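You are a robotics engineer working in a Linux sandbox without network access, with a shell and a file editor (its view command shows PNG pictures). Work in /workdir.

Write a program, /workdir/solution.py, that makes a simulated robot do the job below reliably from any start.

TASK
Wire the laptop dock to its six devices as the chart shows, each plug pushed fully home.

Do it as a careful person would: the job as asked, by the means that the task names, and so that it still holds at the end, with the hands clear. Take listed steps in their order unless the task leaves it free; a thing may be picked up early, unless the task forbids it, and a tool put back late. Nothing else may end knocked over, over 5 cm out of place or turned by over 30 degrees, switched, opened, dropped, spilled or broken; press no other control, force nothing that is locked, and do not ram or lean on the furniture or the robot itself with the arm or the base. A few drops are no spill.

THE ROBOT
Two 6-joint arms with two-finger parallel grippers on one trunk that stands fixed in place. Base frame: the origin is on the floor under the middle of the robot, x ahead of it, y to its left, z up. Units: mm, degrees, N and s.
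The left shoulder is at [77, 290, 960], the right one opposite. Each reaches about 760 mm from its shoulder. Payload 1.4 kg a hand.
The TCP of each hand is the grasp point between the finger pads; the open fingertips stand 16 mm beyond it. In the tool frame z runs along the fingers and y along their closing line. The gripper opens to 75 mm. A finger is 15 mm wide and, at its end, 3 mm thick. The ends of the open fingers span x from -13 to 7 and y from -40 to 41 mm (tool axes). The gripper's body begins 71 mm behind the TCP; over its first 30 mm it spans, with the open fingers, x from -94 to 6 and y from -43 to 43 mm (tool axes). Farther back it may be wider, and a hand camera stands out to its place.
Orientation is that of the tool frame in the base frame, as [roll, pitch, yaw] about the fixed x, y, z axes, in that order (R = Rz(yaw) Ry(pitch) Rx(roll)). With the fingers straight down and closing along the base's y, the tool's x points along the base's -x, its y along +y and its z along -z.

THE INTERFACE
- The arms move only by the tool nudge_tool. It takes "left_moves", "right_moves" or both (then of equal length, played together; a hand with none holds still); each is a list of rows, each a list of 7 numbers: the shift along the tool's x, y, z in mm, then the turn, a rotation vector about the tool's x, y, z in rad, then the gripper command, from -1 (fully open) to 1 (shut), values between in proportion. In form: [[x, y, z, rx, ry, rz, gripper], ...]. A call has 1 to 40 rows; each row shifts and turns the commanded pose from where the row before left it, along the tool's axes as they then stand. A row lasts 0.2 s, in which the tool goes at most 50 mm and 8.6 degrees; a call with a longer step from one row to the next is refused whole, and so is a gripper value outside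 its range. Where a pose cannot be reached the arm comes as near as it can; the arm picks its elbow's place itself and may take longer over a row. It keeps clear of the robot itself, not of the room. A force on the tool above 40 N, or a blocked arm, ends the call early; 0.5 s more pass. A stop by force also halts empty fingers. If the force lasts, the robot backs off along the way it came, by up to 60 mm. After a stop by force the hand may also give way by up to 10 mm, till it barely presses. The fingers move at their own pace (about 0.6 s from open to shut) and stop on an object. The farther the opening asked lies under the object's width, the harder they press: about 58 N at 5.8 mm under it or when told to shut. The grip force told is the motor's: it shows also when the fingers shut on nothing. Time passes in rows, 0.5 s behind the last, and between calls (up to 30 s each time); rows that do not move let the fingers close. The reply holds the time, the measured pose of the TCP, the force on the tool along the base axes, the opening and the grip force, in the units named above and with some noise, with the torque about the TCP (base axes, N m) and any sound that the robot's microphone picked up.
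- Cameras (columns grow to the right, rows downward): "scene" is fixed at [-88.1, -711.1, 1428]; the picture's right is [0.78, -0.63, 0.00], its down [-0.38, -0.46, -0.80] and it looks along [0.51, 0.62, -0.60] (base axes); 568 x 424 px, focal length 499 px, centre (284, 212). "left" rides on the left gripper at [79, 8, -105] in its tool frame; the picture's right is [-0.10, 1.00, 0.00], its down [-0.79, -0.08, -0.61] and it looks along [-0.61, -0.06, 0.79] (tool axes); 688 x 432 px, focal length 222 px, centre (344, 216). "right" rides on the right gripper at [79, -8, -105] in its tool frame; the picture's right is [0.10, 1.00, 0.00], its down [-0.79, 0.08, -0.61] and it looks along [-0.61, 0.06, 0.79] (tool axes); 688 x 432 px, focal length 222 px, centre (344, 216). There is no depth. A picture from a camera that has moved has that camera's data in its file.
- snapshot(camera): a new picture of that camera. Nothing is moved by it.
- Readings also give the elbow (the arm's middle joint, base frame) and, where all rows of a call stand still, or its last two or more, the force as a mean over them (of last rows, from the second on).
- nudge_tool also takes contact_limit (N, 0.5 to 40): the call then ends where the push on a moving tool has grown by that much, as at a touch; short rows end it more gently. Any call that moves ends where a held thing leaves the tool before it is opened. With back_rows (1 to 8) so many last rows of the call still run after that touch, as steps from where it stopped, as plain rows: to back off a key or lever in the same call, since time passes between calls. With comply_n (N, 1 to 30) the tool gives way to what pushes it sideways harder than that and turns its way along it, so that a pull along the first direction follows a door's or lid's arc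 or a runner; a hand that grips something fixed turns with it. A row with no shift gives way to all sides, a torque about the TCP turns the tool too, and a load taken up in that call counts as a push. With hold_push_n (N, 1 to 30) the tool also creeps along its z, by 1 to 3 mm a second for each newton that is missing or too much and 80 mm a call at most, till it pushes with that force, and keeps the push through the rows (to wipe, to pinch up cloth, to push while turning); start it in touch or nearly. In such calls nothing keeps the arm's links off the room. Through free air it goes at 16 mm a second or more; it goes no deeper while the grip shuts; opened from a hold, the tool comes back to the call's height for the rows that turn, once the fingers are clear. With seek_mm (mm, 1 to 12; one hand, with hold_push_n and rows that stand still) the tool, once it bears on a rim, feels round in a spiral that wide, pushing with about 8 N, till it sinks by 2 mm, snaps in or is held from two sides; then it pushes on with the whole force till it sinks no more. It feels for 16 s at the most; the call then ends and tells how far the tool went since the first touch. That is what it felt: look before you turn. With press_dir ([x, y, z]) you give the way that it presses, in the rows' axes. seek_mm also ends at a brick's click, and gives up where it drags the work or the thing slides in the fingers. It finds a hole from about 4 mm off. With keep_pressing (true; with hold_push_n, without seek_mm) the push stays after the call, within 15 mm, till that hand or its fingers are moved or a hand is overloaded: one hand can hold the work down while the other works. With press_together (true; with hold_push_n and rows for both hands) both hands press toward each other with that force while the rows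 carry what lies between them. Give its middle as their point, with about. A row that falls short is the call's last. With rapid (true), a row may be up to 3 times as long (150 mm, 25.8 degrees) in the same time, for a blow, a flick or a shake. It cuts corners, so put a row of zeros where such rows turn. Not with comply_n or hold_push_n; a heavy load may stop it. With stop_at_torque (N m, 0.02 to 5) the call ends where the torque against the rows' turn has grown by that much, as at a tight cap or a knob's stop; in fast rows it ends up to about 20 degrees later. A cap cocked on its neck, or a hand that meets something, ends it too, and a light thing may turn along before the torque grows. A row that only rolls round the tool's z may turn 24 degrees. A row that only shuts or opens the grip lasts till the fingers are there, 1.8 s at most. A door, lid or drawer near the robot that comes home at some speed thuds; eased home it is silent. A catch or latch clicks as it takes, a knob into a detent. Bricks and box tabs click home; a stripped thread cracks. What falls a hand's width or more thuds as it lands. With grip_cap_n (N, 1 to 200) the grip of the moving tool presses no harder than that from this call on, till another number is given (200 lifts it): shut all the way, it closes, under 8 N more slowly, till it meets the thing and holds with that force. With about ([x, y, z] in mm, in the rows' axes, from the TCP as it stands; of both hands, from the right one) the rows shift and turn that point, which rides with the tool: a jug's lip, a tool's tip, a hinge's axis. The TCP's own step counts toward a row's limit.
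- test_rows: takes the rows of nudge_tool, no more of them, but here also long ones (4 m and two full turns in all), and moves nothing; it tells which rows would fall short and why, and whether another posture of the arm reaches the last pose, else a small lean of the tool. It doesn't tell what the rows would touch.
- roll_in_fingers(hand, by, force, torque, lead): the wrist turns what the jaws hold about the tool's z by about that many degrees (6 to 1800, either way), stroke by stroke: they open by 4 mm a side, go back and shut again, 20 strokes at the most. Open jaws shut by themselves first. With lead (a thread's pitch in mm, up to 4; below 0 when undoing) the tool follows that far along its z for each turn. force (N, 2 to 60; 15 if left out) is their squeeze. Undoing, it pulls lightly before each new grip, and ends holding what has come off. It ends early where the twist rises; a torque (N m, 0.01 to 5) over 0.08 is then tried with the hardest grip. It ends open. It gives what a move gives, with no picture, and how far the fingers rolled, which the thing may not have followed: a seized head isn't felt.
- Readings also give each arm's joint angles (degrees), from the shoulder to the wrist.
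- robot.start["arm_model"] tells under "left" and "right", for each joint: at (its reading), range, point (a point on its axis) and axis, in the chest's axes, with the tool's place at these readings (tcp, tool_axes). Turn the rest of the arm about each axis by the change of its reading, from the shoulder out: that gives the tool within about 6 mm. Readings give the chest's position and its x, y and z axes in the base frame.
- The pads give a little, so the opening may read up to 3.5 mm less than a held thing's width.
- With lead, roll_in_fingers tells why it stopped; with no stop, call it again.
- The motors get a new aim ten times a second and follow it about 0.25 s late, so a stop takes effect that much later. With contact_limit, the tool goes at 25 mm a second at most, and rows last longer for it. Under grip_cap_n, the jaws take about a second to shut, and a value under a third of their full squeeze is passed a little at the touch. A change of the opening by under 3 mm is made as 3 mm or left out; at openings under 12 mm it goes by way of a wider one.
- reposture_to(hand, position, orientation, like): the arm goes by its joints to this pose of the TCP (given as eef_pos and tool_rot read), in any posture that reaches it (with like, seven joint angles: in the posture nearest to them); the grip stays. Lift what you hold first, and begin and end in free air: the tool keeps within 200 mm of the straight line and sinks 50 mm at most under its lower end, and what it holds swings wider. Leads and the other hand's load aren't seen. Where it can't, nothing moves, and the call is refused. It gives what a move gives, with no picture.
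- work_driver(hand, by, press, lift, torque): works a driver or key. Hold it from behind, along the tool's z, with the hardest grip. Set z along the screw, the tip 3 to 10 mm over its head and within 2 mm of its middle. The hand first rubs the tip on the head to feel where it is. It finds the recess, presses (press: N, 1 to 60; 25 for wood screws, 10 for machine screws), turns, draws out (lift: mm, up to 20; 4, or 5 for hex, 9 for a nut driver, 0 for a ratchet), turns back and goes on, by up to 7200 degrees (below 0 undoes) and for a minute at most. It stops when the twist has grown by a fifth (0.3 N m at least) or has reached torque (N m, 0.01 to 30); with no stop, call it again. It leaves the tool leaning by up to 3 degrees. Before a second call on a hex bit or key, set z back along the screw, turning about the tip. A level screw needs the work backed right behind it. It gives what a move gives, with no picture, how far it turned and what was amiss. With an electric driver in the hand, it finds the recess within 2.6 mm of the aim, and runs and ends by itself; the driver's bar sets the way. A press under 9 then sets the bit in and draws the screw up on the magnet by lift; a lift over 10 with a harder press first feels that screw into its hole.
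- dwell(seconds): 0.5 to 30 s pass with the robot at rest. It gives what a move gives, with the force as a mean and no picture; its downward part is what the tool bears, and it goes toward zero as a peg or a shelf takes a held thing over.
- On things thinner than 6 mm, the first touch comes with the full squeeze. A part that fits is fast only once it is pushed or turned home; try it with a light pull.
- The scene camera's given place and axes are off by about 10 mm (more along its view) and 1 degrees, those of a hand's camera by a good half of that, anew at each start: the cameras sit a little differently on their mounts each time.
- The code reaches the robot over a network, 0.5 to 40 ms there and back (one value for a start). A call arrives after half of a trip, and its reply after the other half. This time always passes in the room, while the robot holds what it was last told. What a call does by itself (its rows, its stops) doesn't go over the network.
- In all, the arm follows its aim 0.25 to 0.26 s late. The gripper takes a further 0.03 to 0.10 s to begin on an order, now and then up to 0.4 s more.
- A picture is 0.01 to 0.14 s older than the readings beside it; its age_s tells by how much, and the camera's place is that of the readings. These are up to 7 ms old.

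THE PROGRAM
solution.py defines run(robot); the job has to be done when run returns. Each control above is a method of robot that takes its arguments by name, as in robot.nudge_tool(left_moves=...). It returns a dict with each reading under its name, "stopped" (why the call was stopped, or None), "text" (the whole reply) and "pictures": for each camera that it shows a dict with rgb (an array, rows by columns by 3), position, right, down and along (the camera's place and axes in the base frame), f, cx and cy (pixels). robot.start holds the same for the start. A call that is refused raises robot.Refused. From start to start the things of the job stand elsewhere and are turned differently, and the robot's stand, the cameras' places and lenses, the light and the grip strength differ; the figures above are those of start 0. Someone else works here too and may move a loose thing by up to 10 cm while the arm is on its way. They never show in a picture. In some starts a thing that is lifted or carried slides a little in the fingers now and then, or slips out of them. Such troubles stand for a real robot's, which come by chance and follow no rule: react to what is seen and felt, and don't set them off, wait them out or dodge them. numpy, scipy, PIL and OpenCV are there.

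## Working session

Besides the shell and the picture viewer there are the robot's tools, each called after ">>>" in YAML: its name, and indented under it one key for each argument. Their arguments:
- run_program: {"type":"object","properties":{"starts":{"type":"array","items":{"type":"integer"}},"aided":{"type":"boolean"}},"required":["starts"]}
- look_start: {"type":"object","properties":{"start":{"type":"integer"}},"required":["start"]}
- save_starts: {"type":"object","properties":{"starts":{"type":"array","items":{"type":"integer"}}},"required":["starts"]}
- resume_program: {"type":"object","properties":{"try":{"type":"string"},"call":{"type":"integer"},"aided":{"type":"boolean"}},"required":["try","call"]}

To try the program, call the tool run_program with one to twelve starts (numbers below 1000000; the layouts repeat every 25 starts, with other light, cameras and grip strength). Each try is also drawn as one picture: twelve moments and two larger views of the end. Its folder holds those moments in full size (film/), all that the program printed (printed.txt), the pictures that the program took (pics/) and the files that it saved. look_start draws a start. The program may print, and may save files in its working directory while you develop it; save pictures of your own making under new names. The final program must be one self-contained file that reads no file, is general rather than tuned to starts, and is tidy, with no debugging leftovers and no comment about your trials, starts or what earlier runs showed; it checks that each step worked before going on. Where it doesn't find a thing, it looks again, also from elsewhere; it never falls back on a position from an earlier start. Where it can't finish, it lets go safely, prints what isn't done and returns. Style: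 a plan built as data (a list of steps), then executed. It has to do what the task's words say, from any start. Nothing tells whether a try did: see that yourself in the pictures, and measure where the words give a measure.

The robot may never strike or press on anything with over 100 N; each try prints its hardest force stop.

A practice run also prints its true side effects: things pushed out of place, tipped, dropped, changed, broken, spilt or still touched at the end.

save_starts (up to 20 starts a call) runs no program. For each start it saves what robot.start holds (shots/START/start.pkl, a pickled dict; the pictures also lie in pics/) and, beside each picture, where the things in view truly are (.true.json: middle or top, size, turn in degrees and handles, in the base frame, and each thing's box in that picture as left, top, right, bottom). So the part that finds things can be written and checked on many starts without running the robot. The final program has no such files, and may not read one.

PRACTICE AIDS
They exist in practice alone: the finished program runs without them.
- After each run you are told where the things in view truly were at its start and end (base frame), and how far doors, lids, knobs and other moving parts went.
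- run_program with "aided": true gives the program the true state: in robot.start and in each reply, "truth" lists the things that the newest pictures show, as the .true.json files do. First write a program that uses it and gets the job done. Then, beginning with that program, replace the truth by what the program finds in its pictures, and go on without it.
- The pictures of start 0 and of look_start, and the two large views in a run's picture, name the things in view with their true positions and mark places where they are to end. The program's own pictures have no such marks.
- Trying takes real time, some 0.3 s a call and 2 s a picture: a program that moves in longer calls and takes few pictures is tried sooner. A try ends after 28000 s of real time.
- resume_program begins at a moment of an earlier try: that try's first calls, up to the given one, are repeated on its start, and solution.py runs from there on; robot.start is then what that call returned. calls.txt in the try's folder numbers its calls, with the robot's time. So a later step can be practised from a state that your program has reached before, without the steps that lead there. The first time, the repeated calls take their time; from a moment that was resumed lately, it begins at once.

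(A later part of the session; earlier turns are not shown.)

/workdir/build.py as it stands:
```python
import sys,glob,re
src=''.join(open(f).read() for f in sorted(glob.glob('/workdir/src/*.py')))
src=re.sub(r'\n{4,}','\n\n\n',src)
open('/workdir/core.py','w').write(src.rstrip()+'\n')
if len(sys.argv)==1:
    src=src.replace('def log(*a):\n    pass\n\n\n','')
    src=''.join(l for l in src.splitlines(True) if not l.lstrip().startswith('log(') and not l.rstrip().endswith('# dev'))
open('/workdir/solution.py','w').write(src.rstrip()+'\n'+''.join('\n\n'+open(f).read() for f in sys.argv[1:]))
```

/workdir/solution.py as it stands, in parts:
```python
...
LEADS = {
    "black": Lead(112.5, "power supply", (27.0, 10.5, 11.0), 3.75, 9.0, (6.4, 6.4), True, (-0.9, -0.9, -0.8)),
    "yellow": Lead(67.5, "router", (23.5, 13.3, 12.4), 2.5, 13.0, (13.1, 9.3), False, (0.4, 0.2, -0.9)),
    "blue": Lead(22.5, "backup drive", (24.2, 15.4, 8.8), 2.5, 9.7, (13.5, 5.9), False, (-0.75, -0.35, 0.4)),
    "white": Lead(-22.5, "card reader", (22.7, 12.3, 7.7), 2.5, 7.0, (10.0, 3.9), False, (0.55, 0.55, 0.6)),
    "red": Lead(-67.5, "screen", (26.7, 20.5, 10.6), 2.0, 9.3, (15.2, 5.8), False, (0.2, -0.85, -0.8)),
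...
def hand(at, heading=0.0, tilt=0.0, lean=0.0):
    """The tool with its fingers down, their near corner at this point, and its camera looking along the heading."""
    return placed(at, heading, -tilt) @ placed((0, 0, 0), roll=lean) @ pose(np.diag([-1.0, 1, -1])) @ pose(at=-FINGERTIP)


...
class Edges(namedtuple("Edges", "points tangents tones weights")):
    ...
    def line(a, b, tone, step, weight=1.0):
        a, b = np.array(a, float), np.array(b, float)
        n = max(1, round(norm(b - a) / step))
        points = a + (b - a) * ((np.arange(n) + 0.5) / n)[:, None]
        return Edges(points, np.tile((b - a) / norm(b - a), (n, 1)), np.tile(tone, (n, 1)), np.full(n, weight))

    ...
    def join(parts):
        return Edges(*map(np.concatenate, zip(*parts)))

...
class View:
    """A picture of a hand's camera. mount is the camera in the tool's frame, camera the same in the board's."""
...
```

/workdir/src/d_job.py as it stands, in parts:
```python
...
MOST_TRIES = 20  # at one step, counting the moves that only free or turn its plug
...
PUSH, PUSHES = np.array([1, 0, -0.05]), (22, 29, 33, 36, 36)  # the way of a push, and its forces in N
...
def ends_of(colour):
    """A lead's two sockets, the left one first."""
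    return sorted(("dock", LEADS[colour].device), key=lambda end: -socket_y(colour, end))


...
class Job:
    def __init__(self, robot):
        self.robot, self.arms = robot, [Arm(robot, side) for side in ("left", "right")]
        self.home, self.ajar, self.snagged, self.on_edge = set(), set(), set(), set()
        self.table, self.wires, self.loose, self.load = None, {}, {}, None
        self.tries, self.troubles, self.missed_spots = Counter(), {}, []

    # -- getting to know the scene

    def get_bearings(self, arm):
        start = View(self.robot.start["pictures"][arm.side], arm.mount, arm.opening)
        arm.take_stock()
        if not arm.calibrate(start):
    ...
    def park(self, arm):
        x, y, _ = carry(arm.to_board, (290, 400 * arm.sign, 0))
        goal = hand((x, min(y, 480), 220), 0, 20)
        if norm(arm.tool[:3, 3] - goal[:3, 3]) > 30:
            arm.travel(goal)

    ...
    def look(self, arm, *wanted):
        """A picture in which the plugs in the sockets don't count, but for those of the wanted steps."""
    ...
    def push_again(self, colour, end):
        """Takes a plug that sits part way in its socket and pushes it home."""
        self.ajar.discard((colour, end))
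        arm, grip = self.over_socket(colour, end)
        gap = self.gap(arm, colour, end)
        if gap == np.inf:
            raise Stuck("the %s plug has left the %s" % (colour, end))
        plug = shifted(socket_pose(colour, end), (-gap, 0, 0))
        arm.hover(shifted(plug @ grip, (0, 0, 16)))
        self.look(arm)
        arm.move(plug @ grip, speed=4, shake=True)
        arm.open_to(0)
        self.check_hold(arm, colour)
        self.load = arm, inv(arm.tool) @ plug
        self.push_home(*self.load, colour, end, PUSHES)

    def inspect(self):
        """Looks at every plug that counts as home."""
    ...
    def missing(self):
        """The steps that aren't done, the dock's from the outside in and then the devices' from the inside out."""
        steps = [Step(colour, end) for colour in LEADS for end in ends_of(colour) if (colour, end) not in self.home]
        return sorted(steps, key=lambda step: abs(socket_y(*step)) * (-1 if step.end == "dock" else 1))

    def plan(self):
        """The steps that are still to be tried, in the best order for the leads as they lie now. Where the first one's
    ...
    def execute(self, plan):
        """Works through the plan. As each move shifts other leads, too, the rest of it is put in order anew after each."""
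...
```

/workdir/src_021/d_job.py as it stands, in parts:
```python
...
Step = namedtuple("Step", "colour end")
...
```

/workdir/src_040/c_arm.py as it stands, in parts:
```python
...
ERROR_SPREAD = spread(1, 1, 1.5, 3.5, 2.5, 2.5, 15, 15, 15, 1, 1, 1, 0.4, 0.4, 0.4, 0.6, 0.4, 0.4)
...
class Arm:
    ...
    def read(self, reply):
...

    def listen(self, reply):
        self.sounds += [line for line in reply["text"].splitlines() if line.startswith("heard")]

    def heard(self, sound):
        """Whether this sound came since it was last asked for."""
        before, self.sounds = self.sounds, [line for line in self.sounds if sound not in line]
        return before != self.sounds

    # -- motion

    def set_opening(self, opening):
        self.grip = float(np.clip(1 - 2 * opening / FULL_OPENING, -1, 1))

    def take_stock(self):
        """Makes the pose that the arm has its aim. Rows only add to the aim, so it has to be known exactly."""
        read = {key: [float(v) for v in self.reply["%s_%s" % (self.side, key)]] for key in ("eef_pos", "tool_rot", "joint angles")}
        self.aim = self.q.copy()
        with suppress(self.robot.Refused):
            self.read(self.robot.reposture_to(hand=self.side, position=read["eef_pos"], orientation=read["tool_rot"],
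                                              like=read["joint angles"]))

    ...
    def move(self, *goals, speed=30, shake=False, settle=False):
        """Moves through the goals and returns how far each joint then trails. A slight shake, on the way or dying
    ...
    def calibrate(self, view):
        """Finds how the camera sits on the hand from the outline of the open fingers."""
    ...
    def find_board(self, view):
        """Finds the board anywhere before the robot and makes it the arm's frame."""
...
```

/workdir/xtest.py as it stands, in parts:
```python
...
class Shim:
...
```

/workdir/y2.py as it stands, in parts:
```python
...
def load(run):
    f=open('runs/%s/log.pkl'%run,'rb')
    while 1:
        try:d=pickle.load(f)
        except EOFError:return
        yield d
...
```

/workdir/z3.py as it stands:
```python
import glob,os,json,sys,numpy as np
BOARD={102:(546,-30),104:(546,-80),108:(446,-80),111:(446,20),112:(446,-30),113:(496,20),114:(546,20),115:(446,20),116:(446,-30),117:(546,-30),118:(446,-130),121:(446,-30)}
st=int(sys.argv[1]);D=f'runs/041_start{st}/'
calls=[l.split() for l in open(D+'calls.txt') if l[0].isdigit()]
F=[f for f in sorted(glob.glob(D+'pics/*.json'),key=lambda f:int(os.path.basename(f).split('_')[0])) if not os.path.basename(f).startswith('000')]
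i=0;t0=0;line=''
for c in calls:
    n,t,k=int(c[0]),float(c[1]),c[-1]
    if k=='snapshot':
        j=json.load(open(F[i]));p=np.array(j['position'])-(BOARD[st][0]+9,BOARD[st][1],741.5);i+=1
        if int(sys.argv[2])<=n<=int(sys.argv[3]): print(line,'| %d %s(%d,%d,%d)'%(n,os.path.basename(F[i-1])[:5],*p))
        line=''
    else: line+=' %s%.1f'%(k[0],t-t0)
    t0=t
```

```bash
cd /workdir && python3 z3.py 113 150 380 | awk '{printf "%s%s", $0, (NR%2?"   ":"\n")}'; grep -h -B12 -A6 "heard: pop" runs/040*/log.txt | cut -c1-210 | head -90
```

```text
 r0.7 n1.6 r0.7 n2.4 | 153 182_l(-241,128,236)    r0.8 n2.3 | 156 185_l(-241,393,236)
 r3.9 n3.1 | 159 189_l(-84,380,178)    n3.3 n2.1 n1.0 n1.1 n1.5 n0.9 r0.8 n3.1 | 168 199_l(-241,130,234)
 r0.7 n2.4 | 171 202_l(-241,393,236)    r0.8 n1.5 r0.7 n2.6 | 176 207_r(-227,-147,247)
 r0.8 n2.4 | 179 210_r(-230,-397,246)    r3.6 n1.6 r0.7 n2.6 | 184 216_l(-128,335,175)
 n3.2 n2.1 n1.0 n5.0 n0.9 n1.4 r0.7 n2.6 | 193 226_l(-241,130,235)    r0.8 n2.3 | 196 229_l(-242,394,236)
 r0.7 n1.6 r0.7 n2.6 | 201 235_r(-227,-145,246)    r0.8 n2.3 | 204 238_r(-229,-397,247)
 r3.4 n1.5 r0.8 n3.9 | 209 243_l(-48,345,181)    n3.1 n2.1 n1.0 n2.3 n1.0 n1.3 r0.8 n3.7 | 218 253_l(-241,129,232)
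 r0.7 n2.4 | 221 256_l(-242,393,236)    r0.8 n1.5 r0.8 n2.5 | 226 262_r(-228,-145,247)
 r0.7 n2.4 | 229 265_r(-230,-396,246)    r3.2 n1.5 r0.8 n4.0 | 234 271_l(-181,111,116)
 n2.6 | 236 273_l(-181,108,83)    n2.4 | 238 275_l(-180,105,68)
 n1.0 n1.0 n4.1 n3.0 | 243 280_l(-170,107,90)    n3.0 n1.3 n1.6 n1.5 n1.6 n2.3 n1.8 n2.3 n0.8 n1.2 n1.3 | 255 293_l(-154,108,142)
 r0.8 n1.7 | 258 296_l(-240,128,233)    r0.8 n2.4 | 261 300_l(-241,394,237)
 r0.8 n1.5 r0.7 n2.6 | 266 305_r(-228,-146,247)    r0.8 n2.4 | 269 308_r(-230,-396,246)
 r3.6 n1.5 r0.8 n3.5 | 274 313_l(-68,352,163)    n3.0 | 276 316_l(-64,353,130)
 n2.3 | 278 318_l(-62,353,114)    n1.3 n1.6 n3.9 n1.6 n1.2 n1.4 r0.7 n2.0 | 287 327_l(-240,126,234)
 r0.8 n2.3 | 290 330_l(-242,394,236)    r0.8 n1.6 r0.7 n2.8 | 295 336_r(-228,-145,246)
 r0.8 n2.3 | 298 339_r(-229,-397,246)    r2.8 n3.4 | 301 342_r(-217,121,122)
 n2.6 | 303 344_r(-215,122,83)    n1.9 | 305 346_r(-214,122,68)
 n1.0 n0.9 n4.6 n2.9 | 310 352_r(-161,-280,91)    n2.8 n1.6 n2.3 n1.8 n2.3 n1.9 d1.3 r0.8 n0.7 n1.0 n1.3 | 322 364_r(-148,-281,147)
 r0.8 n2.0 | 325 368_r(-227,-146,246)    r0.8 n2.3 | 328 371_r(-229,-397,246)
 r0.7 n1.7 r0.7 n2.4 | 333 376_l(-241,129,235)    r0.8 n2.3 | 336 379_l(-242,394,236)
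 r2.6 n1.5 r0.8 n3.5 | 341 384_r(-159,-120,118)    n2.5 | 343 386_r(-155,-116,84)
 n2.2 | 345 389_r(-154,-115,65)    n1.0 n0.9 n3.9 n2.9 | 350 394_r(-159,-83,90)
 n3.0 n2.4 n1.7 n2.4 n2.3 n0.8 n1.2 n1.4 | 359 403_r(-143,-85,143)    r0.8 n1.7 | 362 407_r(-225,-142,243)
 r0.7 n2.4 | 365 410_r(-229,-396,247)    r0.9 n1.6 r0.7 n2.4 | 370 415_l(-242,129,236)
 r0.8 n2.3 | 373 418_l(-242,394,236)    r3.3 n1.5 r0.8 n3.1 | 378 423_r(-173,-157,167)
 n2.5 | 380 425_r(-172,-157,135)   [733 1026s] drag (-110.9 129.8 0.0 | r0.0 p0.0 y110.2) [34.6 20.1  0. ] 1.07
[738 1035s] survey ['0.79']
[739 1038s] hover [-0.9 -0.6  1.1] [-0.   0.1 -0.1 -0.  -0.  -0.1]
[741 1041s] cable -3.00 [-1.3  0.1  0.2] 2.30
[758 1063s] survey ['0.89', '0.81', '0.82', '0.78']
[758 1063s] plan yel>d
[758 1063s] === STEP yellow dock
[758 1063s] connect yellow dock (-113.8 268.4 6.2 | r0.0 p0.0 y106.0) right (-21.5 0.0 -6.2 | r0.0 p-30.0 y0.0) 0.96 1.00
[758 1063s] drag (-85.0 158.2 0.0 | r0.0 p0.0 y102.0) [-114.9   -4.1    0. ] 1.29
[761 1069s] survey ['0.78']
[762 1072s] hover [ 1.3 -1.1  1.1] [-0.   0.   0.1 -0.  -0.1  0. ]
[764 1075s] cable -2.00 [ 1.4 -1.5  0.6] 2.90
[766 1081s]    ! ['heard: pop']
[772 1089s] gap green (-0.1 -353.7 29.5 | r0.1 p0.0 y-0.4) share 0.72/39 d [ 0.2  0.3  0.   0.1  0.  -0.4] board 0.73/98 [ 0.5 -0.2  0.   0.2 -0.1 -0.2] open 20.3 
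[775 1092s] gap red (0.0 -269.7 29.6 | r0.1 p0.0 y0.8) share 0.78/68 d [0.3 0.  0.1 0.1 0.  0.8] board 0.79/136 [ 0.6 -0.4 -0.1  0.2  0.  -0.1] open 30.2 
[778 1096s] gap white (-0.3 -184.4 29.6 | r-0.1 p-0.0 y-0.8) share 0.90/52 d [ 0.   0.6  0.1 -0.1 -0.  -0.8] board 0.86/180 [-0.6 -0.1 -0.4  0.1 -0.3  0.2] open 22.3 
[781 1098s] gap green (-0.3 -112.2 29.5 | r0.1 p-0.1 y0.2) share 0.69/38 d [-0.   0.3 -0.   0.1 -0.1  0.2] board 0.82/203 [-0.1 -0.1 -0.1  0.1 -0.   0.4] open 19.1 
[784 1101s] gap red (-0.0 -67.5 29.7 | r-0.2 p0.2 y-0.2) share 0.96/83 d [ 0.3 -0.   0.2 -0.2  0.2 -0.2] board 0.81/221 [-0.2  0.   0.3  0.1  0.   0.4] open 30.2 
[787 1103s] gap white (-0.1 -22.8 29.6 | r-0.1 p-0.1 y0.4) share 0.97/56 d [ 0.2 -0.3  0.1 -0.1 -0.1  0.4] board 0.86/231 [-0.1 -0.1  0.1  0.1  0.1  0.3] open 22.3 
--
[650 902s] lean 0.50 [   1.  -269.4   29.5    0.3   -0.3   -0. ] [-3.8 -0.2 -1.9]
[653 905s] gap red (0.0 -269.2 29.5 | r-0.1 p0.5 y-0.5) share 0.99/85 d [ 0.3  0.5 -0.  -0.1  0.5 -0.5] board 0.78/160 [ 0.5  0.3  0.3 -0.   0.   0. ] open 28.9 
[667 920s] survey ['0.84', '0.84', '0.91', '0.88']
[667 920s] plan red>d
[667 920s] === STEP red dock
[667 920s] connect red dock (-90.2 75.5 5.3 | r0.0 p0.0 y85.0) right (-24.7 0.0 -5.3 | r0.0 p-30.0 y0.0) 0.79 1.00
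[667 920s] drag (-92.2 5.9 0.0 | r0.0 p0.0 y93.6) [-54.3 -51.7   0. ] 0.78
[670 925s] survey ['0.86']
[671 928s] hover [-1.   1.2 -3.1] [ 0.  -0.3  0.1 -0.1 -0.  -0. ]
[672 930s] hover [-1.1 -0.6  0.2] [-0.  -0.3  0.  -0.1 -0.  -0.1]
[674 933s] cable 5.00 [ 0.8 -1.6  0.5] 2.20
[679 944s]    ! ['stopped in row 16 (left hand): the force on the tool passed its limit at 40 N (the readings are from after the stop); the commanded pose is now the measured one']
[683 948s]    ! ['heard: pop']
[695 960s] survey ['0.92', '0.88', '0.84', '0.84']
[695 960s] plan red>d
[695 960s] === STEP red dock
[695 960s] connect red dock (-115.2 42.9 5.3 | r0.0 p0.0 y-130.0) left (-24.7 -0.2 -5.3 | r0.0 p-30.0 y6.0) 1.21 1.00
[700 969s] sight red (-117.2 43.8 5.5 | r-0.0 p1.0 y-126.8) share 0.85/73 d [ 0.6 -2.1  0.2 -0.   1.   3.2] board 0.69/15 [-0.8 -0.   0.8 -0.1 -0.2 -0.2] open 40.3 
[701 972s] hover [ 0.4 -0.6 -0.1] [-0.   0.  -0.1  0.1 -0.   0. ]
```

```bash
cd /workdir && cat st.py; for d in runs/031_* runs/040_*; do echo "$d snaps $(grep -c 'heard: snap' $d/log.txt) pops $(grep -c 'heard: pop' $d/log.txt) nosnap $(grep -c "didn't snap" $d/log.txt)"; done; grep -h -B16 -A22 "didn't snap" runs/040_start5[0-7]/log.txt | cut -c1-200 | head -130
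```

```text
import sys,glob,re,collections
run=int(sys.argv[1]);C=collections.Counter()
for d in sorted(glob.glob('runs/%03d_*'%run),key=lambda d:int(d.split('start')[1])):
    L=open(d+'/log.txt').read();c=collections.Counter()
    for m in re.findall(r'\] stuck (.*)',L): c[re.sub(r'\b(black|yellow|blue|white|red|green|left|right) |(dock|router|screen|speaker|card reader|backup drive|power supply).*|the |;.*','',m)[:34]]+=1
    C+=c
    print(d[9:],'steps',L.count('=== STEP'),'drag',L.count('] drag'),'aside',L.count('] aside'),'rake',L.count('] rake'),'miss',L.count('] missed'),'pop',L.count('pop'),'leant',L.count('leant'),{k:v for k,v in c.items() if "snap" not in k})
print(C)
runs/031_start25 snaps 12 pops 1 nosnap 1
runs/031_start27 snaps 12 pops 0 nosnap 0
runs/031_start29 snaps 12 pops 0 nosnap 0
runs/031_start33 snaps 12 pops 0 nosnap 0
runs/031_start37 snaps 12 pops 0 nosnap 0
runs/031_start38 snaps 12 pops 0 nosnap 2
runs/031_start39 snaps 12 pops 0 nosnap 2
runs/031_start44 snaps 12 pops 1 nosnap 2
runs/031_start45 snaps 12 pops 0 nosnap 0
runs/031_start46 snaps 12 pops 0 nosnap 1
runs/031_start47 snaps 11 pops 0 nosnap 1
runs/031_start49 snaps 12 pops 0 nosnap 2
runs/040_start50 snaps 12 pops 0 nosnap 1
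runs/040_start51 snaps 12 pops 0 nosnap 0
runs/040_start53 snaps 12 pops 0 nosnap 0
runs/040_start55 snaps 12 pops 0 nosnap 1
runs/040_start56 snaps 12 pops 0 nosnap 0
runs/040_start57 snaps 12 pops 0 nosnap 3
runs/040_start59 snaps 13 pops 1 nosnap 0
runs/040_start60 snaps 13 pops 1 nosnap 0
runs/040_start69 snaps 12 pops 0 nosnap 1
runs/040_start72 snaps 12 pops 0 nosnap 0
runs/040_start73 snaps 12 pops 0 nosnap 0
runs/040_start74 snaps 12 pops 0 nosnap 1
[173 246s] hand yellow (-22.2 268.8 28.1 | r-0.2 p0.4 y-0.4) share 0.92/12 d [ 0.2  0.2  0.7  0.1  0.  -0. ] board 0.90/238 [ 1.1  0.3  0.1 -0.1  0.4 -0. ] open 13.0 
[174 249s] offer [0. 0.] [-2.6 -2.  -2.7] [6. 0. 0.]
[175 251s] offer [0. 0.] [-2.7 -0.6 -3.8] [1.4 2.  2.5]
[176 253s] offer [0. 0.] [-3.2  0.8 -2.7] [1.3 2.7 5. ]
[177 255s] offer [0. 0.] [-2.8  1.2  0.6] [0.8 1.9 7.5]
[178 257s] offer [0. 0.] [-1.9  0.2  1.7] [1.2 0.7 6.9]
[179 258s] offer [0. 0.] [-1.1  0.8  2. ] [2.1 0.4 5.2]
[180 261s] lean 13 [-11.7 272.   31.5  -0.1  -0.2  -0.3] [-3.3  0.1 -3.8]
[181 263s] lean 0 [-12.3 272.   31.1  -0.3   0.1  -0.3] [ 2.1 -1.4 -1.8]
[182 265s] lean 22 [ -9.1 272.6  31.   -0.1  -0.6  -0.3] [-1.  -1.   0.7]
[183 267s]    ! ['stopped in row 8 (left hand): the arm was blocked; the commanded pose is now the measured one']
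[185 269s] lean 29 [ -7.7 271.6  30.8  -0.   -0.7  -0.4] [-0.8 -0.4 -0.7]
[186 270s] lean 0.50 [ -7.4 272.2  30.8  -0.   -0.5  -0.3] [-4.   1.4 -1.2]
[189 272s] gap yellow (-3.7 270.9 29.6 | r-0.0 p0.2 y0.8) share 0.86/60 d [-3.4 -1.1  0.1 -0.   0.2  0.8] board 0.89/246 [ 0.1  0.8  0.5 -0.   0.1 -0.1] open 21.0 
[191 273s] gap yellow (-3.9 270.9 29.7 | r0.3 p0.4 y1.4) share 0.67/47 d [-3.6 -1.1  0.2  0.3  0.4  1.4] board 0.88/234 [ 0.8  0.1  0.2  0.1  0.2 -0.1] open 21.0 
[193 274s] gap yellow (-3.6 271.4 29.5 | r-0.0 p0.1 y0.9) share 0.77/54 d [-3.3 -0.6 -0.  -0.   0.1  0.9] board 0.89/253 [-0.1 -0.5  0.4  0.3  0.1 -0. ] open 21.0 
[193 274s] stuck the yellow plug didn't snap into the router
[194 275s] === STEP yellow router
[197 277s] gap yellow (-3.6 271.1 29.5 | r0.0 p0.1 y0.0) share 0.76/53 d [-3.3 -0.9  0.   0.   0.1  0. ] board 0.88/246 [-0.  -0.3  0.1  0.2  0.1 -0.1] open 23.0 
[199 278s] gap yellow (-3.7 270.9 29.6 | r0.2 p0.4 y1.2) share 0.69/48 d [-3.4 -1.1  0.1  0.2  0.4  1.2] board 0.89/237 [ 0.6  0.5  0.2 -0.   0.1 -0.1] open 23.0 
[201 279s] gap yellow (-3.6 271.4 29.5 | r-0.0 p0.1 y1.2) share 0.80/56 d [-3.3 -0.6 -0.  -0.   0.1  1.2] board 0.89/254 [-0.8 -0.3  0.3  0.2 -0.  -0. ] open 23.0 
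[202 282s] hover [ 0.1  0.4 -1.5] [ 0.  -0.1  0.1 -0.1 -0.  -0. ]
[206 286s]    ! ['heard: snap']
[206 286s] lean 22 [  0.7 271.8  30.2   0.1  -0.8   0. ] [ 2.3 -0.3 -4. ]
[207 287s] lean 0.50 [  0.4 271.3  29.6   0.3  -0.4  -0.1] [-4.2  1.3 -2.1]
[210 290s] gap yellow (-0.6 271.5 29.6 | r0.4 p0.2 y0.7) share 0.83/58 d [-0.3 -0.5  0.1  0.4  0.3  0.7] board 0.89/245 [-0.7  0.4  0.  -0.  -0.1  0. ] open 21.0 
[224 305s] survey ['0.92', '0.91', '0.92', '0.90']
[224 305s] plan bla>d red>V blu>d yel>d red>d blu>V gre>V whi>V bla>V
[224 305s] === STEP black dock
[224 305s] connect black dock (-180.9 -22.3 5.5 | r0.0 p0.0 y-104.0) left (-25.0 0.0 -5.5 | r0.0 p-30.0 y0.0) 0.94 1.00
[224 305s] drag (-185.2 179.2 0.0 | r0.0 p0.0 y-70.9) [ 11.9 114.4   0. ] 0.66
[229 314s] survey ['0.96']
[230 316s] hover [-1.3  0.   0.7] [-0.1  0.  -0.  -0.1 -0.   0. ]
[232 320s] cable 2.00 [ 0.6 -1.8  1.4] 2.00
[249 343s] survey ['0.91', '0.91', '0.92', '0.91']
[249 343s] plan yel>d red>V bla>d red>d blu>d blu>V gre>V whi>V bla>V
[249 343s] === STEP yellow dock
[249 343s] connect yellow dock (-192.6 -13.1 6.2 | r0.0 p0.0 y-88.0) left (-21.5 0.0 -6.2 | r0.0 p-30.0 y0.0) 1.39 0.00
[254 352s] sight yellow (-193.5 -14.9 7.0 | r-0.1 p0.7 y-91.1) share 0.83/58 d [ 1.8 -1.   0.8 -0.1  0.7 -3.1] board 0.92/142 [-0.2  0.1  0.4 -0.4 -0.  -0. ] open 33.1 
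--
[756 1070s] sight black (-108.7 416.5 5.0 | r-0.2 p-0.3 y77.9) share 0.69/47 d [ 0.2 -0.6 -0.2 -0.1 -0.4  0.2] board 0.83/51 [-0.   0.6  1.  -0.1  0.1 -0.1] open 23.0 
[757 1071s] shut -0.30
[757 1071s] via [-79.9 376.3  24.1]
[760 1079s] hover [-3.7 -0.8 -1.6] [-0.1  0.1 -0.5  0.1 -0.  -0.1]
[761 1081s] hover [ 1.3 -0.5  0.2] [-0.1  0.  -0.3 -0.  -0.  -0.2]
[762 1081s] hand black (-15.2 353.7 29.4 | r-0.1 p-0.1 y0.0) share 0.79/19 d [ 0.2 -0.  -0.  -0.  -0.1  0. ] board 0.79/74 [ 0.4  0.2  0.1 -0.   0.2 -0.1] open 9.9 
[763 1084s] offer [0. 0.] [ 1.1 -0.3  0.6] [6. 0. 0.]
[764 1086s] lean 13 [ -5.5 354.3  31.5  -0.1  -0.1  -0.1] [-0.3  0.1  1.2]
[765 1088s] lean 0 [ -6.6 354.8  31.1  -0.3  -0.1  -0.2] [ 4.6 -1.3 -1.4]
[766 1090s] lean 22 [ -2.9 354.7  32.6  -0.2  -0.6  -0.1] [-3.5  0.2 -2.5]
[767 1092s]    ! ['stopped in row 8 (left hand): the arm was blocked; the commanded pose is now the measured one']
[769 1094s] lean 29 [ -2.3 354.5  33.2  -0.   -0.4  -0.1] [-0.4 -0.   0.3]
[770 1095s] lean 0.50 [ -2.1 354.6  33.4  -0.   -0.2  -0.1] [ 0.3 -0.2 -2.7]
[773 1098s] gap black (-1.3 354.7 29.4 | r-0.2 p0.2 y1.1) share 0.93/63 d [-1.  -0.3 -0.1 -0.2  0.2  1.1] board 0.78/106 [-0.8 -0.  -0.   0.1 -0.1  0. ] open 18.9 
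[775 1099s] gap black (-1.4 354.7 29.5 | r-0.1 p0.2 y0.8) share 0.85/57 d [-1.1 -0.3 -0.  -0.1  0.2  0.8] board 0.78/102 [ 0.8 -0.  -0.4  0.1  0.1  0. ] open 18.9 
[777 1100s] gap black (-1.5 355.0 29.5 | r0.0 p0.0 y0.6) share 0.81/55 d [-1.2  0.  -0.   0.   0.   0.6] board 0.81/118 [-0.8 -0.1  0.4  0.1 -0.1  0. ] open 18.9 
[777 1100s] stuck the black plug didn't snap into the power supply
[778 1101s] === STEP black power supply
[781 1104s] gap black (-1.2 355.0 29.5 | r-0.0 p-0.0 y0.2) share 0.96/65 d [-0.9  0.  -0.  -0.  -0.   0.2] board 0.79/105 [ 0.3  0.9  0.8 -0.2  0.   0. ] open 20.8 
[783 1105s] gap black (-1.2 354.7 29.5 | r-0.1 p0.2 y0.7) share 0.82/55 d [-0.9 -0.3 -0.  -0.1  0.2  0.7] board 0.78/100 [ 0.4 -0.  -0.3  0.   0.  -0.1] open 20.8 
[785 1106s] gap black (-1.4 355.0 29.4 | r-0.1 p-0.0 y0.3) share 0.93/63 d [-1.1 -0.  -0.1 -0.1 -0.   0.3] board 0.82/121 [-0.7  0.   0.1  0.1 -0.1  0.1] open 20.8 
[786 1109s] hover [-0.9 -0.7  0.2] [-0.   0.1 -0.  -0.   0.  -0.1]
[790 1114s] lean 22 [ -0.8 354.2  29.8  -0.2  -0.1  -0.2] [ 0.5 -1.5  0.3]
[791 1116s]    ! ['stopped in row 7 (left hand): the arm was blocked; the commanded pose is now the measured one']
[793 1118s] lean 29 [ -1.1 354.3  29.7  -0.4   0.4  -0.1] [ 1.5 -1.  -0.4]
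[794 1120s]    ! ['heard: snap', 'stopped in row 7 (left hand): the arm was blocked; the commanded pose is now the measured one']
[796 1122s] lean 33 [  1.  354.4  29.2  -0.4   0.2  -0. ] [-0.7 -0.3  0.3]
[797 1123s] lean 0.50 [  1.1 354.1  29.2  -0.3   0.1  -0.1] [-2.   0.1 -0.1]
[800 1126s] gap black (0.1 354.8 29.5 | r-0.1 p-0.1 y-0.0) share 0.90/61 d [ 0.4 -0.2  0.  -0.1 -0.1 -0. ] board 0.79/107 [-0.7  0.1 -0.1  0.  -0.2 -0. ] open 18.9 
[814 1140s] survey ['0.89', '0.84', '0.87', '0.86']
[814 1140s] plan blu>d whi>V
[814 1140s] === STEP blue dock
[814 1140s] connect blue dock (-89.5 31.8 4.4 | r0.0 p0.0 y-40.0) right (-22.2 0.0 -4.4 | r0.0 p-30.0 y0.0) 1.37 0.00
[817 1146s] sight blue (-91.3 33.0 4.9 | r-0.1 p0.5 y-41.3) share 1.00/68 d [-2.1 -0.2  0.5 -0.1  0.5 -1.3] board 0.91/139 [-0.4  0.2  1.   0.2 -0.2  0. ] open 34.9 
[818 1148s] hover [-1.2 -0.3 -0.2] [-0.   0.  -0.  -0.1  0.  -0. ]
[819 1148s] sight blue (-91.8 33.5 5.4 | r-0.3 p0.7 y-41.1) share 0.94/64 d [-0.8  0.   0.5 -0.2  0.3  0.2] board 0.80/107 [-0.2  0.3  0.1  0.1  0.   0.2] open 28.2 
[820 1150s] down [-0.1  0.2  0.9] [-0.2  0.6  5. ]
[821 1150s] sight blue (-92.1 33.8 5.4 | r-0.3 p0.6 y-41.2) share 0.87/59 d [-0.4  0.1 -0.1 -0.  -0.1 -0.1] board 0.80/102 [-0.4 -0.  -0.4  0.1  0.   0.2] open 28.2 
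[822 1151s] shut -0.70
--
[227 329s] down [-1.4 -2.3 -0.4] [-1.4  1.9  2.2]
[228 329s] sight yellow (-72.5 99.9 6.7 | r-0.0 p1.5 y59.1) share 0.51/35 d [-0.3 -0.3 -0.3 -0.1 -0.3 -1.2] board 0.87/126 [-0.  -0.1 -0.1 -0.1  0.1  0. ] open 29.4 
[229 330s] shut 0.20
[229 330s] via [-67.8 212.   23.2]
[232 338s] hover [-0.9 -0.3  0.7] [-0.  -0.  -0.  -0.1  0.1 -0.1]
[233 338s] hand yellow (-21.6 270.4 28.1 | r-0.0 p0.2 y0.0) share 0.82/9 d [-0.2 -0.3 -0.7 -0.  -0.   0. ] board 0.91/239 [ 0.9  0.9 -0.4 -0.1  0.1 -0.1] open 13.2 
[234 340s] offer [0. 0.] [1.7 0.1 0.2] [6. 0. 0.]
[235 343s] lean 13 [ -9.9 271.7  30.5  -0.1  -0.1  -0.3] [-5.4  1.2  2.3]
[236 344s] lean 0 [-10.6 271.8  30.5  -0.1   0.2  -0.2] [ 3.8 -2.7 -2.1]
[237 347s] lean 22 [ -7.3 271.8  31.3   0.2  -0.5  -0.5] [-0.4  0.1 -2.8]
[238 349s]    ! ['stopped in row 8 (left hand): the arm was blocked; the commanded pose is now the measured one']
[240 351s] lean 29 [ -7.  271.5  31.2   0.   -0.3  -0.4] [ 0.9 -0.6 -0.1]
[241 352s] lean 0.50 [ -6.8 271.8  31.1   0.   -0.3  -0.3] [-1.9  0.2 -1.1]
[244 354s] gap yellow (-6.0 271.1 29.5 | r0.2 p0.2 y0.7) share 0.76/53 d [-5.7 -0.9  0.   0.2  0.2  0.7] board 0.90/245 [-0.5  0.8  0.2 -0.  -0.1 -0. ] open 21.0 
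[246 354s] gap yellow (-6.2 271.2 29.6 | r0.2 p0.3 y0.9) share 0.76/53 d [-5.9 -0.8  0.1  0.2  0.3  0.9] board 0.90/234 [ 0.8  0.3  0.2 -0.   0.1 -0.1] open 21.0 
[248 355s] gap yellow (-6.0 272.0 29.5 | r-0.1 p-0.0 y0.1) share 0.61/43 d [-5.7  0.  -0.  -0.1 -0.   0.1] board 0.91/254 [-0.8 -0.1  0.1  0.2 -0.1  0.1] open 21.0 
[248 355s] stuck the yellow plug didn't snap into the router
[249 356s] === STEP yellow router
[252 358s] gap yellow (-6.2 271.6 29.5 | r0.4 p0.1 y0.4) share 0.86/60 d [-5.9 -0.4  0.   0.4  0.1  0.4] board 0.90/247 [ 0.7  0.   0.5  0.1  0.1 -0. ] open 23.1 
[254 359s] gap yellow (-6.1 271.2 29.6 | r0.1 p0.3 y1.3) share 0.63/44 d [-5.8 -0.8  0.1  0.1  0.3  1.3] board 0.90/235 [ 0.5  0.7 -0.3 -0.1  0.  -0.1] open 23.1 
[256 360s] gap yellow (-6.1 271.9 29.5 | r-0.0 p0.1 y0.2) share 0.80/56 d [-5.8 -0.1 -0.  -0.   0.1  0.2] board 0.90/251 [-1.1 -0.1 -0.2  0.1 -0.1  0.1] open 23.1 
[257 363s] hover [ 0.5 -0.1  0.7] [-0.   0.1 -0.   0.1 -0.   0. ]
[261 368s] lean 22 [ -2.4 271.9  29.7  -0.   -0.7   0.1] [-2.  -0.9 -0.1]
[262 370s]    ! ['heard: snap', 'stopped in row 8 (left hand): the arm was blocked; the commanded pose is now the measured one']
[264 372s] lean 29 [  0.7 271.5  29.4   0.1  -1.1   0. ] [ 0.1 -0.9 -0.6]
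[265 372s] lean 0.50 [  0.8 272.   29.2   0.1  -0.8   0.1] [-3.9  1.7 -0.2]
[268 374s] gap yellow (-0.2 271.4 29.6 | r0.2 p0.3 y1.1) share 0.89/62 d [ 0.1 -0.6  0.1  0.2  0.3  1.1] board 0.89/243 [-0.5  0.3  0.2 -0.1 -0.1 -0. ] open 21.0 
[282 389s] survey ['0.93', '0.92', '0.92', '0.91']
[282 389s] plan gre>V gre>d red>V bla>d blu>V yel>d blu>d red>d bla>V
[282 389s] === STEP green speaker
[282 389s] connect green speaker (-203.5 -423.0 4.8 | r0.0 p0.0 y-98.0) right (-21.0 0.0 -4.8 | r0.0 p-30.0 y0.0) 1.40 0.00
[285 396s] sight green (-203.9 -424.5 4.8 | r-0.1 p-0.0 y-97.8) share 0.58/32 d [ 1.6 -0.2 -0.  -0.1 -0.   0.2] board 0.00/0 [-0.  0.  0. -0.  0. -0.] open 30.6 
[286 398s] hover [-0.4 -0.3 -0.8] [ 0.  -0.1  0.   0.  -0.   0. ]
[287 398s] sight green (-204.3 -425.2 5.0 | r-0.2 p-0.1 y-98.0) share 0.60/33 d [ 0.7 -0.3  0.2 -0.1 -0.  -0.2] board 0.00/0 [ 0.  0.  0.  0. -0. -0.] open 23.4 
[288 400s] down [0.4 1.4 1.2] [-1.7  2.5  8.4]
[289 400s] sight green (-204.4 -425.2 5.0 | r-0.2 p-0.0 y-98.3) share 0.69/38 d [ 0.  -0.2  0.1  0.   0.1 -0.3] board 0.00/0 [ 0.  0.  0. -0.  0.  0.] open 23.7 
[290 401s] shut -1.10
[290 401s] via [-113.5 -378.1  -34.3]
[293 410s] hover [-1.4  0.8 -1.3] [ 0.  -0.1 -0.1  0.  -0.  -0. ]
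--
[326 453s] sight green (-148.7 -39.5 4.2 | r0.1 p-0.4 y89.1) share 0.44/24 d [-0.1  0.3 -0.2  0.  -0.1 -0.6] board 0.91/146 [-0.1 -1.1  0.  -0.1  0.   0.2] open 22.8 
[327 454s] shut -1.10
[327 454s] via [-94.  -86.8  31.5]
[330 462s] hover [-2.8 -0.  -2.6] [-0.  -0.1 -0.1 -0.1 -0.1 -0.1]
[331 464s] hover [-1.  -0.3 -2.5] [-0.1 -0.3 -0.1 -0.  -0.1  0.1]
[332 464s] hand green (-21.1 -112.1 26.4 | r-0.2 p0.4 y0.5) share 0.83/5 d [ 0.   0.   0.2 -0.   0.  -0. ] board 0.92/305 [-0.3  0.4 -0.  -0.1 -0.1  0. ] open 9.0 
[333 467s] offer [0. 0.] [ 1.2 -1.  -0.6] [6. 0. 0.]
[334 468s] offer [0. 0.] [ 1.5 -0.3 -0.4] [5.2 1.  0.6]
[335 471s] lean 13 [  -5.5 -112.6   29.6   -0.    -0.9   -0. ] [-2.3  0.7 -3.8]
[336 473s] lean 22 [  -3.9 -113.4   29.7    0.2   -0.8   -0.1] [-0.1  0.6 -2.5]
```

```bash
cd /workdir && cat > xt2.py <<'E'
def run(robot):
    print(robot.start["text"])
E
cp xt2.py solution.py
```

```text
(no output)
```

>>> resume_program:
  try: "041_start113"
  call: 316

```text
start 113: the program ran to its end; ended at 449 s after 0 calls; force stops 0; side effects: rig red lead b is still touched; picture: runs/046_start113/film.png
truly, at the start (base frame, mm): black lead middle [334.0, 185.0, 743.0]; black plug middle [351.0, 370.0, 745.0], turned -5.0 degrees; black plug middle [316.0, -1.0, 745.0], turned 175.0 degrees; yellow lead middle [468.0, -275.0, 743.0]; yellow plug middle [474.0, -86.0, 746.0], turned -2.0 degrees; yellow plug middle [457.0, -464.0, 746.0], turned 173.0 degrees; blue lead middle [437.0, 206.0, 743.0]; blue plug middle [420.0, 392.0, 744.0], turned 7.0 degrees; blue plug middle [467.0, 21.0, 744.0], turned -173.0 degrees; white lead middle [463.0, -194.0, 745.0]; white plug middle [432.0, -19.0, 744.0], turned 1.0 degrees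; white plug middle [452.0, -361.0, 744.0], turned 154.0 degrees; red lead middle [474.0, 313.0, 743.0]; red plug middle [471.0, 499.0, 745.0], turned 1.0 degrees; red plug middle [477.0, 127.0, 745.0], turned -179.0 degrees; green lead middle [408.0, -298.0, 743.0]
truly, at the end (base frame, mm): black lead middle [361.0, 221.0, 749.0]; black plug middle [350.0, 374.0, 745.0], turned -26.0 degrees; black plug middle [496.0, 132.0, 771.0], turned -90.0 degrees; yellow lead middle [372.0, -215.0, 745.0]; yellow plug middle [355.0, -40.0, 746.0], turned -23.0 degrees; yellow plug middle [459.0, -381.0, 746.0], turned -147.0 degrees; blue lead middle [409.0, 173.0, 750.0]; blue plug middle [413.0, 355.0, 744.0], turned -5.0 degrees; blue plug middle [497.0, 42.0, 771.0], turned -90.0 degrees; white lead middle [389.0, -186.0, 744.0]; white plug middle [428.0, -16.0, 744.0], turned -18.0 degrees; white plug middle [433.0, -359.0, 744.0], turned -147.0 degrees; red lead middle [380.0, -129.0, 757.0]; red plug middle [360.0, 48.0, 745.0], turned -11.0 degrees; red plug middle [494.0, -250.0, 772.0], turned -90.0 degrees; green lead middle [405.0, -298.0, 745.0]
time: 448.8
left_eef_pos: [307.3, 420.8, 979.8]
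left_tool_rot: [178.6, 23.3, -177.1]
left_ft_force: [-0.4, -1.0, -0.5]
left_wrist_torque: [0.05, 0.0, 0.0]
left_gripper_width: 6.0
left_grip_force: 0.1
left_joint angles: [-27.5, -10.8, 0.0, 114.7, 54.2, 81.8, -22.7]
left_elbow: [34.1, 285.9, 1219.1]
right_eef_pos: [478.1, -252.4, 777.3]
right_tool_rot: [179.7, 26.3, -179.7]
right_ft_force: [0.1, 0.2, -5.2]
right_wrist_torque: [0.0, 0.14, -0.02]
right_gripper_width: 19.8
right_grip_force: 57.9
right_joint angles: [6.9, 33.5, 0.0, 111.9, 8.5, 92.6, 5.9]
right_elbow: [225.0, -280.2, 1179.9]
right joints allow a turn about the tool's z of: [110.0, -130.0]
chest position: [0.3, 0.2, 959.9]
chest axes: [[1.0, 0.0002, -0.0002], [-0.0002, 1.0, 0.0001], [0.0002, 0.0, 1.0]]
stops so far: 1
stopped in row 7 (right hand): the arm was blocked; the commanded pose is now the measured one
```

```bash
cd /workdir && cp final_041.py solution.py && grep -n "heard\|sounds\|snapped" src/*.py && grep -n "def push_home" -A30 src/d_job.py && grep -n "def inspect" -A11 src/d_job.py && grep -n "def plan" -A45 src/d_job.py
```

```text
src/c_arm.py:38:        self.sounds = []
src/c_arm.py:135:        self.sounds += [line for line in reply["text"].splitlines() if line.startswith("heard")]
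src/c_arm.py:137:    def heard(self, sound):
src/c_arm.py:139:        before, self.sounds = self.sounds, [line for line in self.sounds if sound not in line]
src/c_arm.py:140:        return before != self.sounds
src/d_job.py:435:            if "snap" in " ".join(arm.sounds) or pushed[0] > touch[0] + 4 and norm(pushed[1:] - touch[1:]) < 3:
src/d_job.py:450:        snapped = arm.heard("snap")
src/d_job.py:452:            if snapped:
src/d_job.py:457:            snapped = arm.heard("snap")
src/d_job.py:461:        if gap < (3 if snapped else 1.5 if forces == PUSHES else 0.5):
src/d_job.py:495:        arm.heard("snap")
src/d_job.py:613:            if any([arm.heard("pop") for arm in self.arms]) or len(plan) == 1 and step in self.home:
447:    def push_home(self, arm, held, colour, end, forces):
448-        """Pushes a little harder each time till the plug snaps home, lets go and looks."""
449-        entry = at = (arm.tool @ held)[:3, 3]
450-        snapped = arm.heard("snap")
451-        for force in forces:
452-            if snapped:
453-                break
454-            if norm(at[1:] - entry[1:]) > 3.2 or abs(at[2] - SOCKET_Z) > 5:
455-                raise Stuck("the %s plug slides off the %s's socket" % (colour, end))
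456-            at = self.lean(arm, held, np.r_[at[0] + 2, entry[1:]], (5, 10, 14, force, force, 14, 9, 4, 1))
457-            snapped = arm.heard("snap")
458-        self.lean(arm, held, at, (0.5,))
459-        self.let_go(arm, colour)
460-        gap = self.gap(arm, colour, end)
461-        if gap < (3 if snapped else 1.5 if forces == PUSHES else 0.5):
462-            self.home.add(Step(colour, end))
463-            return
464-        if gap < np.inf:
465-            self.ajar.add(Step(colour, end))
466-        raise Stuck("the %s plug didn't snap into the %s" % (colour, end))
467-
468-    def gap(self, arm, colour, end):
469-        """How far a plug stands out of its socket; infinite if none is seen in it. Unless it is plainly home, the hand
470-        looks from two more places."""
471-        socket, tool, gaps = socket_pose(colour, end), arm.tool, []
472-        for aside in (0, 14, -14):
473-            if aside:
474-                arm.move(shifted(tool, (-8, aside, 5)))
475-            view = self.look(arm, (colour, end))
476-            fit = view.fit_plug(inv(view.camera) @ socket, colour, spread(4, 0.5, 0.4, 1, 1, 1))
477-            log("gap", arm, view, colour, socket @ twist(fit.twist), fit)
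521:    def inspect(self):
522-        """Looks at every plug that counts as home."""
523-        for colour, end in sorted(self.home, key=lambda step: socket_y(*step)):
524-            gap = self.gap(self.over_socket(colour, end).arm, colour, end)
525-            if gap > 1.5:
526-                self.home.remove((colour, end))
527-            if 1.5 < gap < np.inf:
528-                self.ajar.add(Step(colour, end))
529-
530-    def do(self, step):
531-        """Takes a plug home, or else a part of the way: it frees it, or lays it where it is better taken from."""
532-        if step in self.ajar:
581:    def plan(self):
582-        """The steps that are still to be tried, in the best order for the leads as they lie now. Where the first one's
583-        plug isn't clear to see, it looks from more places."""
584-        steps = [step for step in self.missing() if self.tries[step] < MOST_TRIES]
585-        if not steps or self.ajar.intersection(steps):
586-            return sorted(steps, key=lambda step: step not in self.ajar)
587-        views = []
588-        for places in SURVEYS:
589-            views += self.survey(places)
590-            self.map_leads(views)
591-            steps = best_order(steps, self.wires, {step: 0.1 * (self.tries[step] // 5) for step in steps})
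592-            if self.loose[steps[0]][0] > CLEAR:
593-                break
594-        log("plan", steps)
595-        return steps
596-
597-    def execute(self, plan):
598-        """Works through the plan. As each move shifts other leads, too, the rest of it is put in order anew after each."""
599-        while plan:
600-            step = plan[0]
601-            self.tries[step] += 1
602-            try:
603-                self.do(step)
604-            except Stuck as trouble:
605-                log("stuck", trouble)
606-                self.troubles[step] = trouble
607-                if isinstance(trouble, OnEdge):
608-                    self.on_edge.add(step)
609-                    self.snagged.discard(step)
610-                elif not self.load and step not in self.ajar:
611-                    self.snagged ^= {step}  # where the plug wasn't got, try its cable, and the other way round
612-                self.recover(*step)
613-            if any([arm.heard("pop") for arm in self.arms]) or len(plan) == 1 and step in self.home:
614-                self.inspect()
615-            plan = self.plan()
616-
617-
618-def run(robot):
619-    job = Job(robot)
620-    try:
621-        for arm in job.arms:
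622-            job.get_bearings(arm)
623-    except Stuck as trouble:
624-        print("Nothing is done: %s." % trouble)
625-        return
626-    for _ in range(4):
```

```bash
cd /workdir && rm -rf src_041 && cp -r src src_041 && python3 - <<'E'
def sub(p,a,b):
    s=open(p).read(); assert s.count(a)==1,(p,a,s.count(a)); open(p,'w').write(s.replace(a,b))
A='/workdir/src/c_arm.py';J='/workdir/src/d_job.py'
sub(A,"        self.sounds = []\n","        self.snapped, self.latched = False, 0\n")
s=open(A).read();a=s.index("    def listen(self, reply):");b=s.index("    # -- motion")
open(A,'w').write(s[:a]+'''    def listen(self, reply):
        """A plug snaps as it latches and pops as it comes off again."""
        sounds = " ".join(line for line in reply["text"].splitlines() if line.startswith("heard"))
        self.snapped |= "snap" in sounds
        self.latched += sounds.count("snap") - sounds.count("pop")

'''+s[b:])
sub(J,'''if "snap" in " ".join(arm.sounds) or pushed''','''if arm.snapped or pushed''')
sub(J,'''        """Pushes a little harder each time till the plug snaps home, lets go and looks."""
        entry = at = (arm.tool @ held)[:3, 3]
        snapped = arm.heard("snap")
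        for force in forces:
            if snapped:
''','''        """Pushes a little harder each time till the plug snaps home, lets go and looks. A plug can look home a
        millimetre before it latches, so it counts only with a snap: now, or an earlier one that no other accounts for."""
        entry = at = (arm.tool @ held)[:3, 3]
        for force in forces:
            if arm.snapped:
''')
sub(J,'''            snapped = arm.heard("snap")
        self.lean''','''        self.lean''')
sub(J,'''        if gap < (3 if snapped else 1.5 if forces == PUSHES else 0.5):
''','''        if arm.snapped and gap < 3 or forces == PUSHES and self.latched > len(self.home) and gap < 1.5:
''')
sub(J,'''        arm.heard("snap")
''','''        arm.snapped = False
''')
sub(J,'''        self.load = arm, inv(arm.tool) @ plug
''','''        self.load, arm.snapped = (arm, inv(arm.tool) @ plug), False
''')
sub(J,'''        """Looks at every plug that counts as home."""
''','''        """Looks at every plug that counts as home. If one has popped and none is seen to be out, all are in doubt."""
''')
sub(J,'''                self.ajar.add(Step(colour, end))

    def do''','''                self.ajar.add(Step(colour, end))
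        if self.latched < len(self.home):
            self.home, self.ajar = set(), self.ajar | self.home

    def do''')
sub(J,'''        steps = [step for step in self.missing() if self.tries[step] < MOST_TRIES]
''','''        if self.latched < len(self.home):
            self.inspect()
        steps = [step for step in self.missing() if self.tries[step] < MOST_TRIES]
''')
sub(J,'''            if any([arm.heard("pop") for arm in self.arms]) or len(plan) == 1 and step in self.home:
''','''            if len(plan) == 1 and step in self.home:
''')
sub(J,'''        self.tries, self.troubles, self.missed_spots = Counter(), {}, []
''','''        self.tries, self.troubles, self.missed_spots = Counter(), {}, []

    @property
    def latched(self):
        """How many plugs are latched, going by the sounds."""
        return sum(arm.latched for arm in self.arms)
''')
E
python3 build.py && cp solution.py final_new.py && diff final_041.py final_new.py
python3 - <<'E'
s=open('/workdir/xtest.py').read()
s=s[:s.index('def run(robot)')]+'''def run(robot):
    import glob, json
    robot = Shim(robot); job = Job(robot)
    rep = robot.dwell(seconds=0.5)
    for arm in job.arms: arm.read(rep)
    job.home = {Step(c, e) for c in LEADS for e in ends_of(c)}
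    for arm in job.arms:
        print('cal', arm.calibrate(View(robot.start['pictures'][arm.side], arm.mount, 75)))
        arm.take_stock(); arm.set_opening(7)
        arm.move(arm.to_board @ hand((380, 140 * arm.sign, 890), 0, 30), speed=42)
        f = sorted(glob.glob('/workdir/runs/041_start113/pics/*%s.png' % arm.side))[1]
        v = View(dict(json.load(open(f[:-4] + '.json')), rgb=cv2.imread(f)[..., ::-1]), arm.mount, arm.opening); v.camera = arm.tool @ arm.mount
        print('found', arm.find_board(v))
        arm.doubt += 0.05 * ERROR_SPREAD
        for h in (-45, 45, 0):
            arm.move(hand((-100, 240 * arm.sign, 85), h, 25), speed=42); print('located', job.look(arm).located)
        job.park(arm)
    job.arms[0].latched = 11
    g = job.gap; first = [12]
    def gap(*a):
        v = g(*a); print('gap', a[1:], round(v, 1), 'latched', job.latched, 'home', len(job.home))
        first[0] -= 1
        return min(v, 1.0) if first[0] >= 0 else v
    job.gap = gap
    job.execute(job.plan())
    for arm in job.arms: job.park(arm)
    print('missing', job.missing(), job.latched, job.troubles)
'''
open('/workdir/xtest2.py','w').write(s)
E
cat final_new.py <(echo; echo) xtest2.py > solution.py
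```

```text
752c752
<         self.sounds = []
---
>         self.snapped, self.latched = False, 0
848,853c848,851
<         self.sounds += [line for line in reply["text"].splitlines() if line.startswith("heard")]
< 
<     def heard(self, sound):
<         """Whether this sound came since it was last asked for."""
<         before, self.sounds = self.sounds, [line for line in self.sounds if sound not in line]
<         return before != self.sounds
---
>         """A plug snaps as it latches and pops as it comes off again."""
>         sounds = " ".join(line for line in reply["text"].splitlines() if line.startswith("heard"))
>         self.snapped |= "snap" in sounds
>         self.latched += sounds.count("snap") - sounds.count("pop")
1078a1077,1081
>     @property
>     def latched(self):
>         """How many plugs are latched, going by the sounds."""
>         return sum(arm.latched for arm in self.arms)
> 
1446c1449
<             if "snap" in " ".join(arm.sounds) or pushed[0] > touch[0] + 4 and norm(pushed[1:] - touch[1:]) < 3:
---
>             if arm.snapped or pushed[0] > touch[0] + 4 and norm(pushed[1:] - touch[1:]) < 3:
1458c1461,1462
<         """Pushes a little harder each time till the plug snaps home, lets go and looks."""
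---
>         """Pushes a little harder each time till the plug snaps home, lets go and looks. A plug can look home a
>         millimetre before it latches, so it counts only with a snap: now, or an earlier one that no other accounts for."""
1460d1463
<         snapped = arm.heard("snap")
1462c1465
<             if snapped:
---
>             if arm.snapped:
1467d1469
<             snapped = arm.heard("snap")
1471c1473
<         if gap < (3 if snapped else 1.5 if forces == PUSHES else 0.5):
---
>         if arm.snapped and gap < 3 or forces == PUSHES and self.latched > len(self.home) and gap < 1.5:
1503c1505
<         arm.heard("snap")
---
>         arm.snapped = False
1526c1528
<         self.load = arm, inv(arm.tool) @ plug
---
>         self.load, arm.snapped = (arm, inv(arm.tool) @ plug), False
1530c1532
<         """Looks at every plug that counts as home."""
---
>         """Looks at every plug that counts as home. If one has popped and none is seen to be out, all are in doubt."""
1536a1539,1540
>         if self.latched < len(self.home):
>             self.home, self.ajar = set(), self.ajar | self.home
1590a1595,1596
>         if self.latched < len(self.home):
>             self.inspect()
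1618c1624
<             if any([arm.heard("pop") for arm in self.arms]) or len(plan) == 1 and step in self.home:
---
>             if len(plan) == 1 and step in self.home:
```

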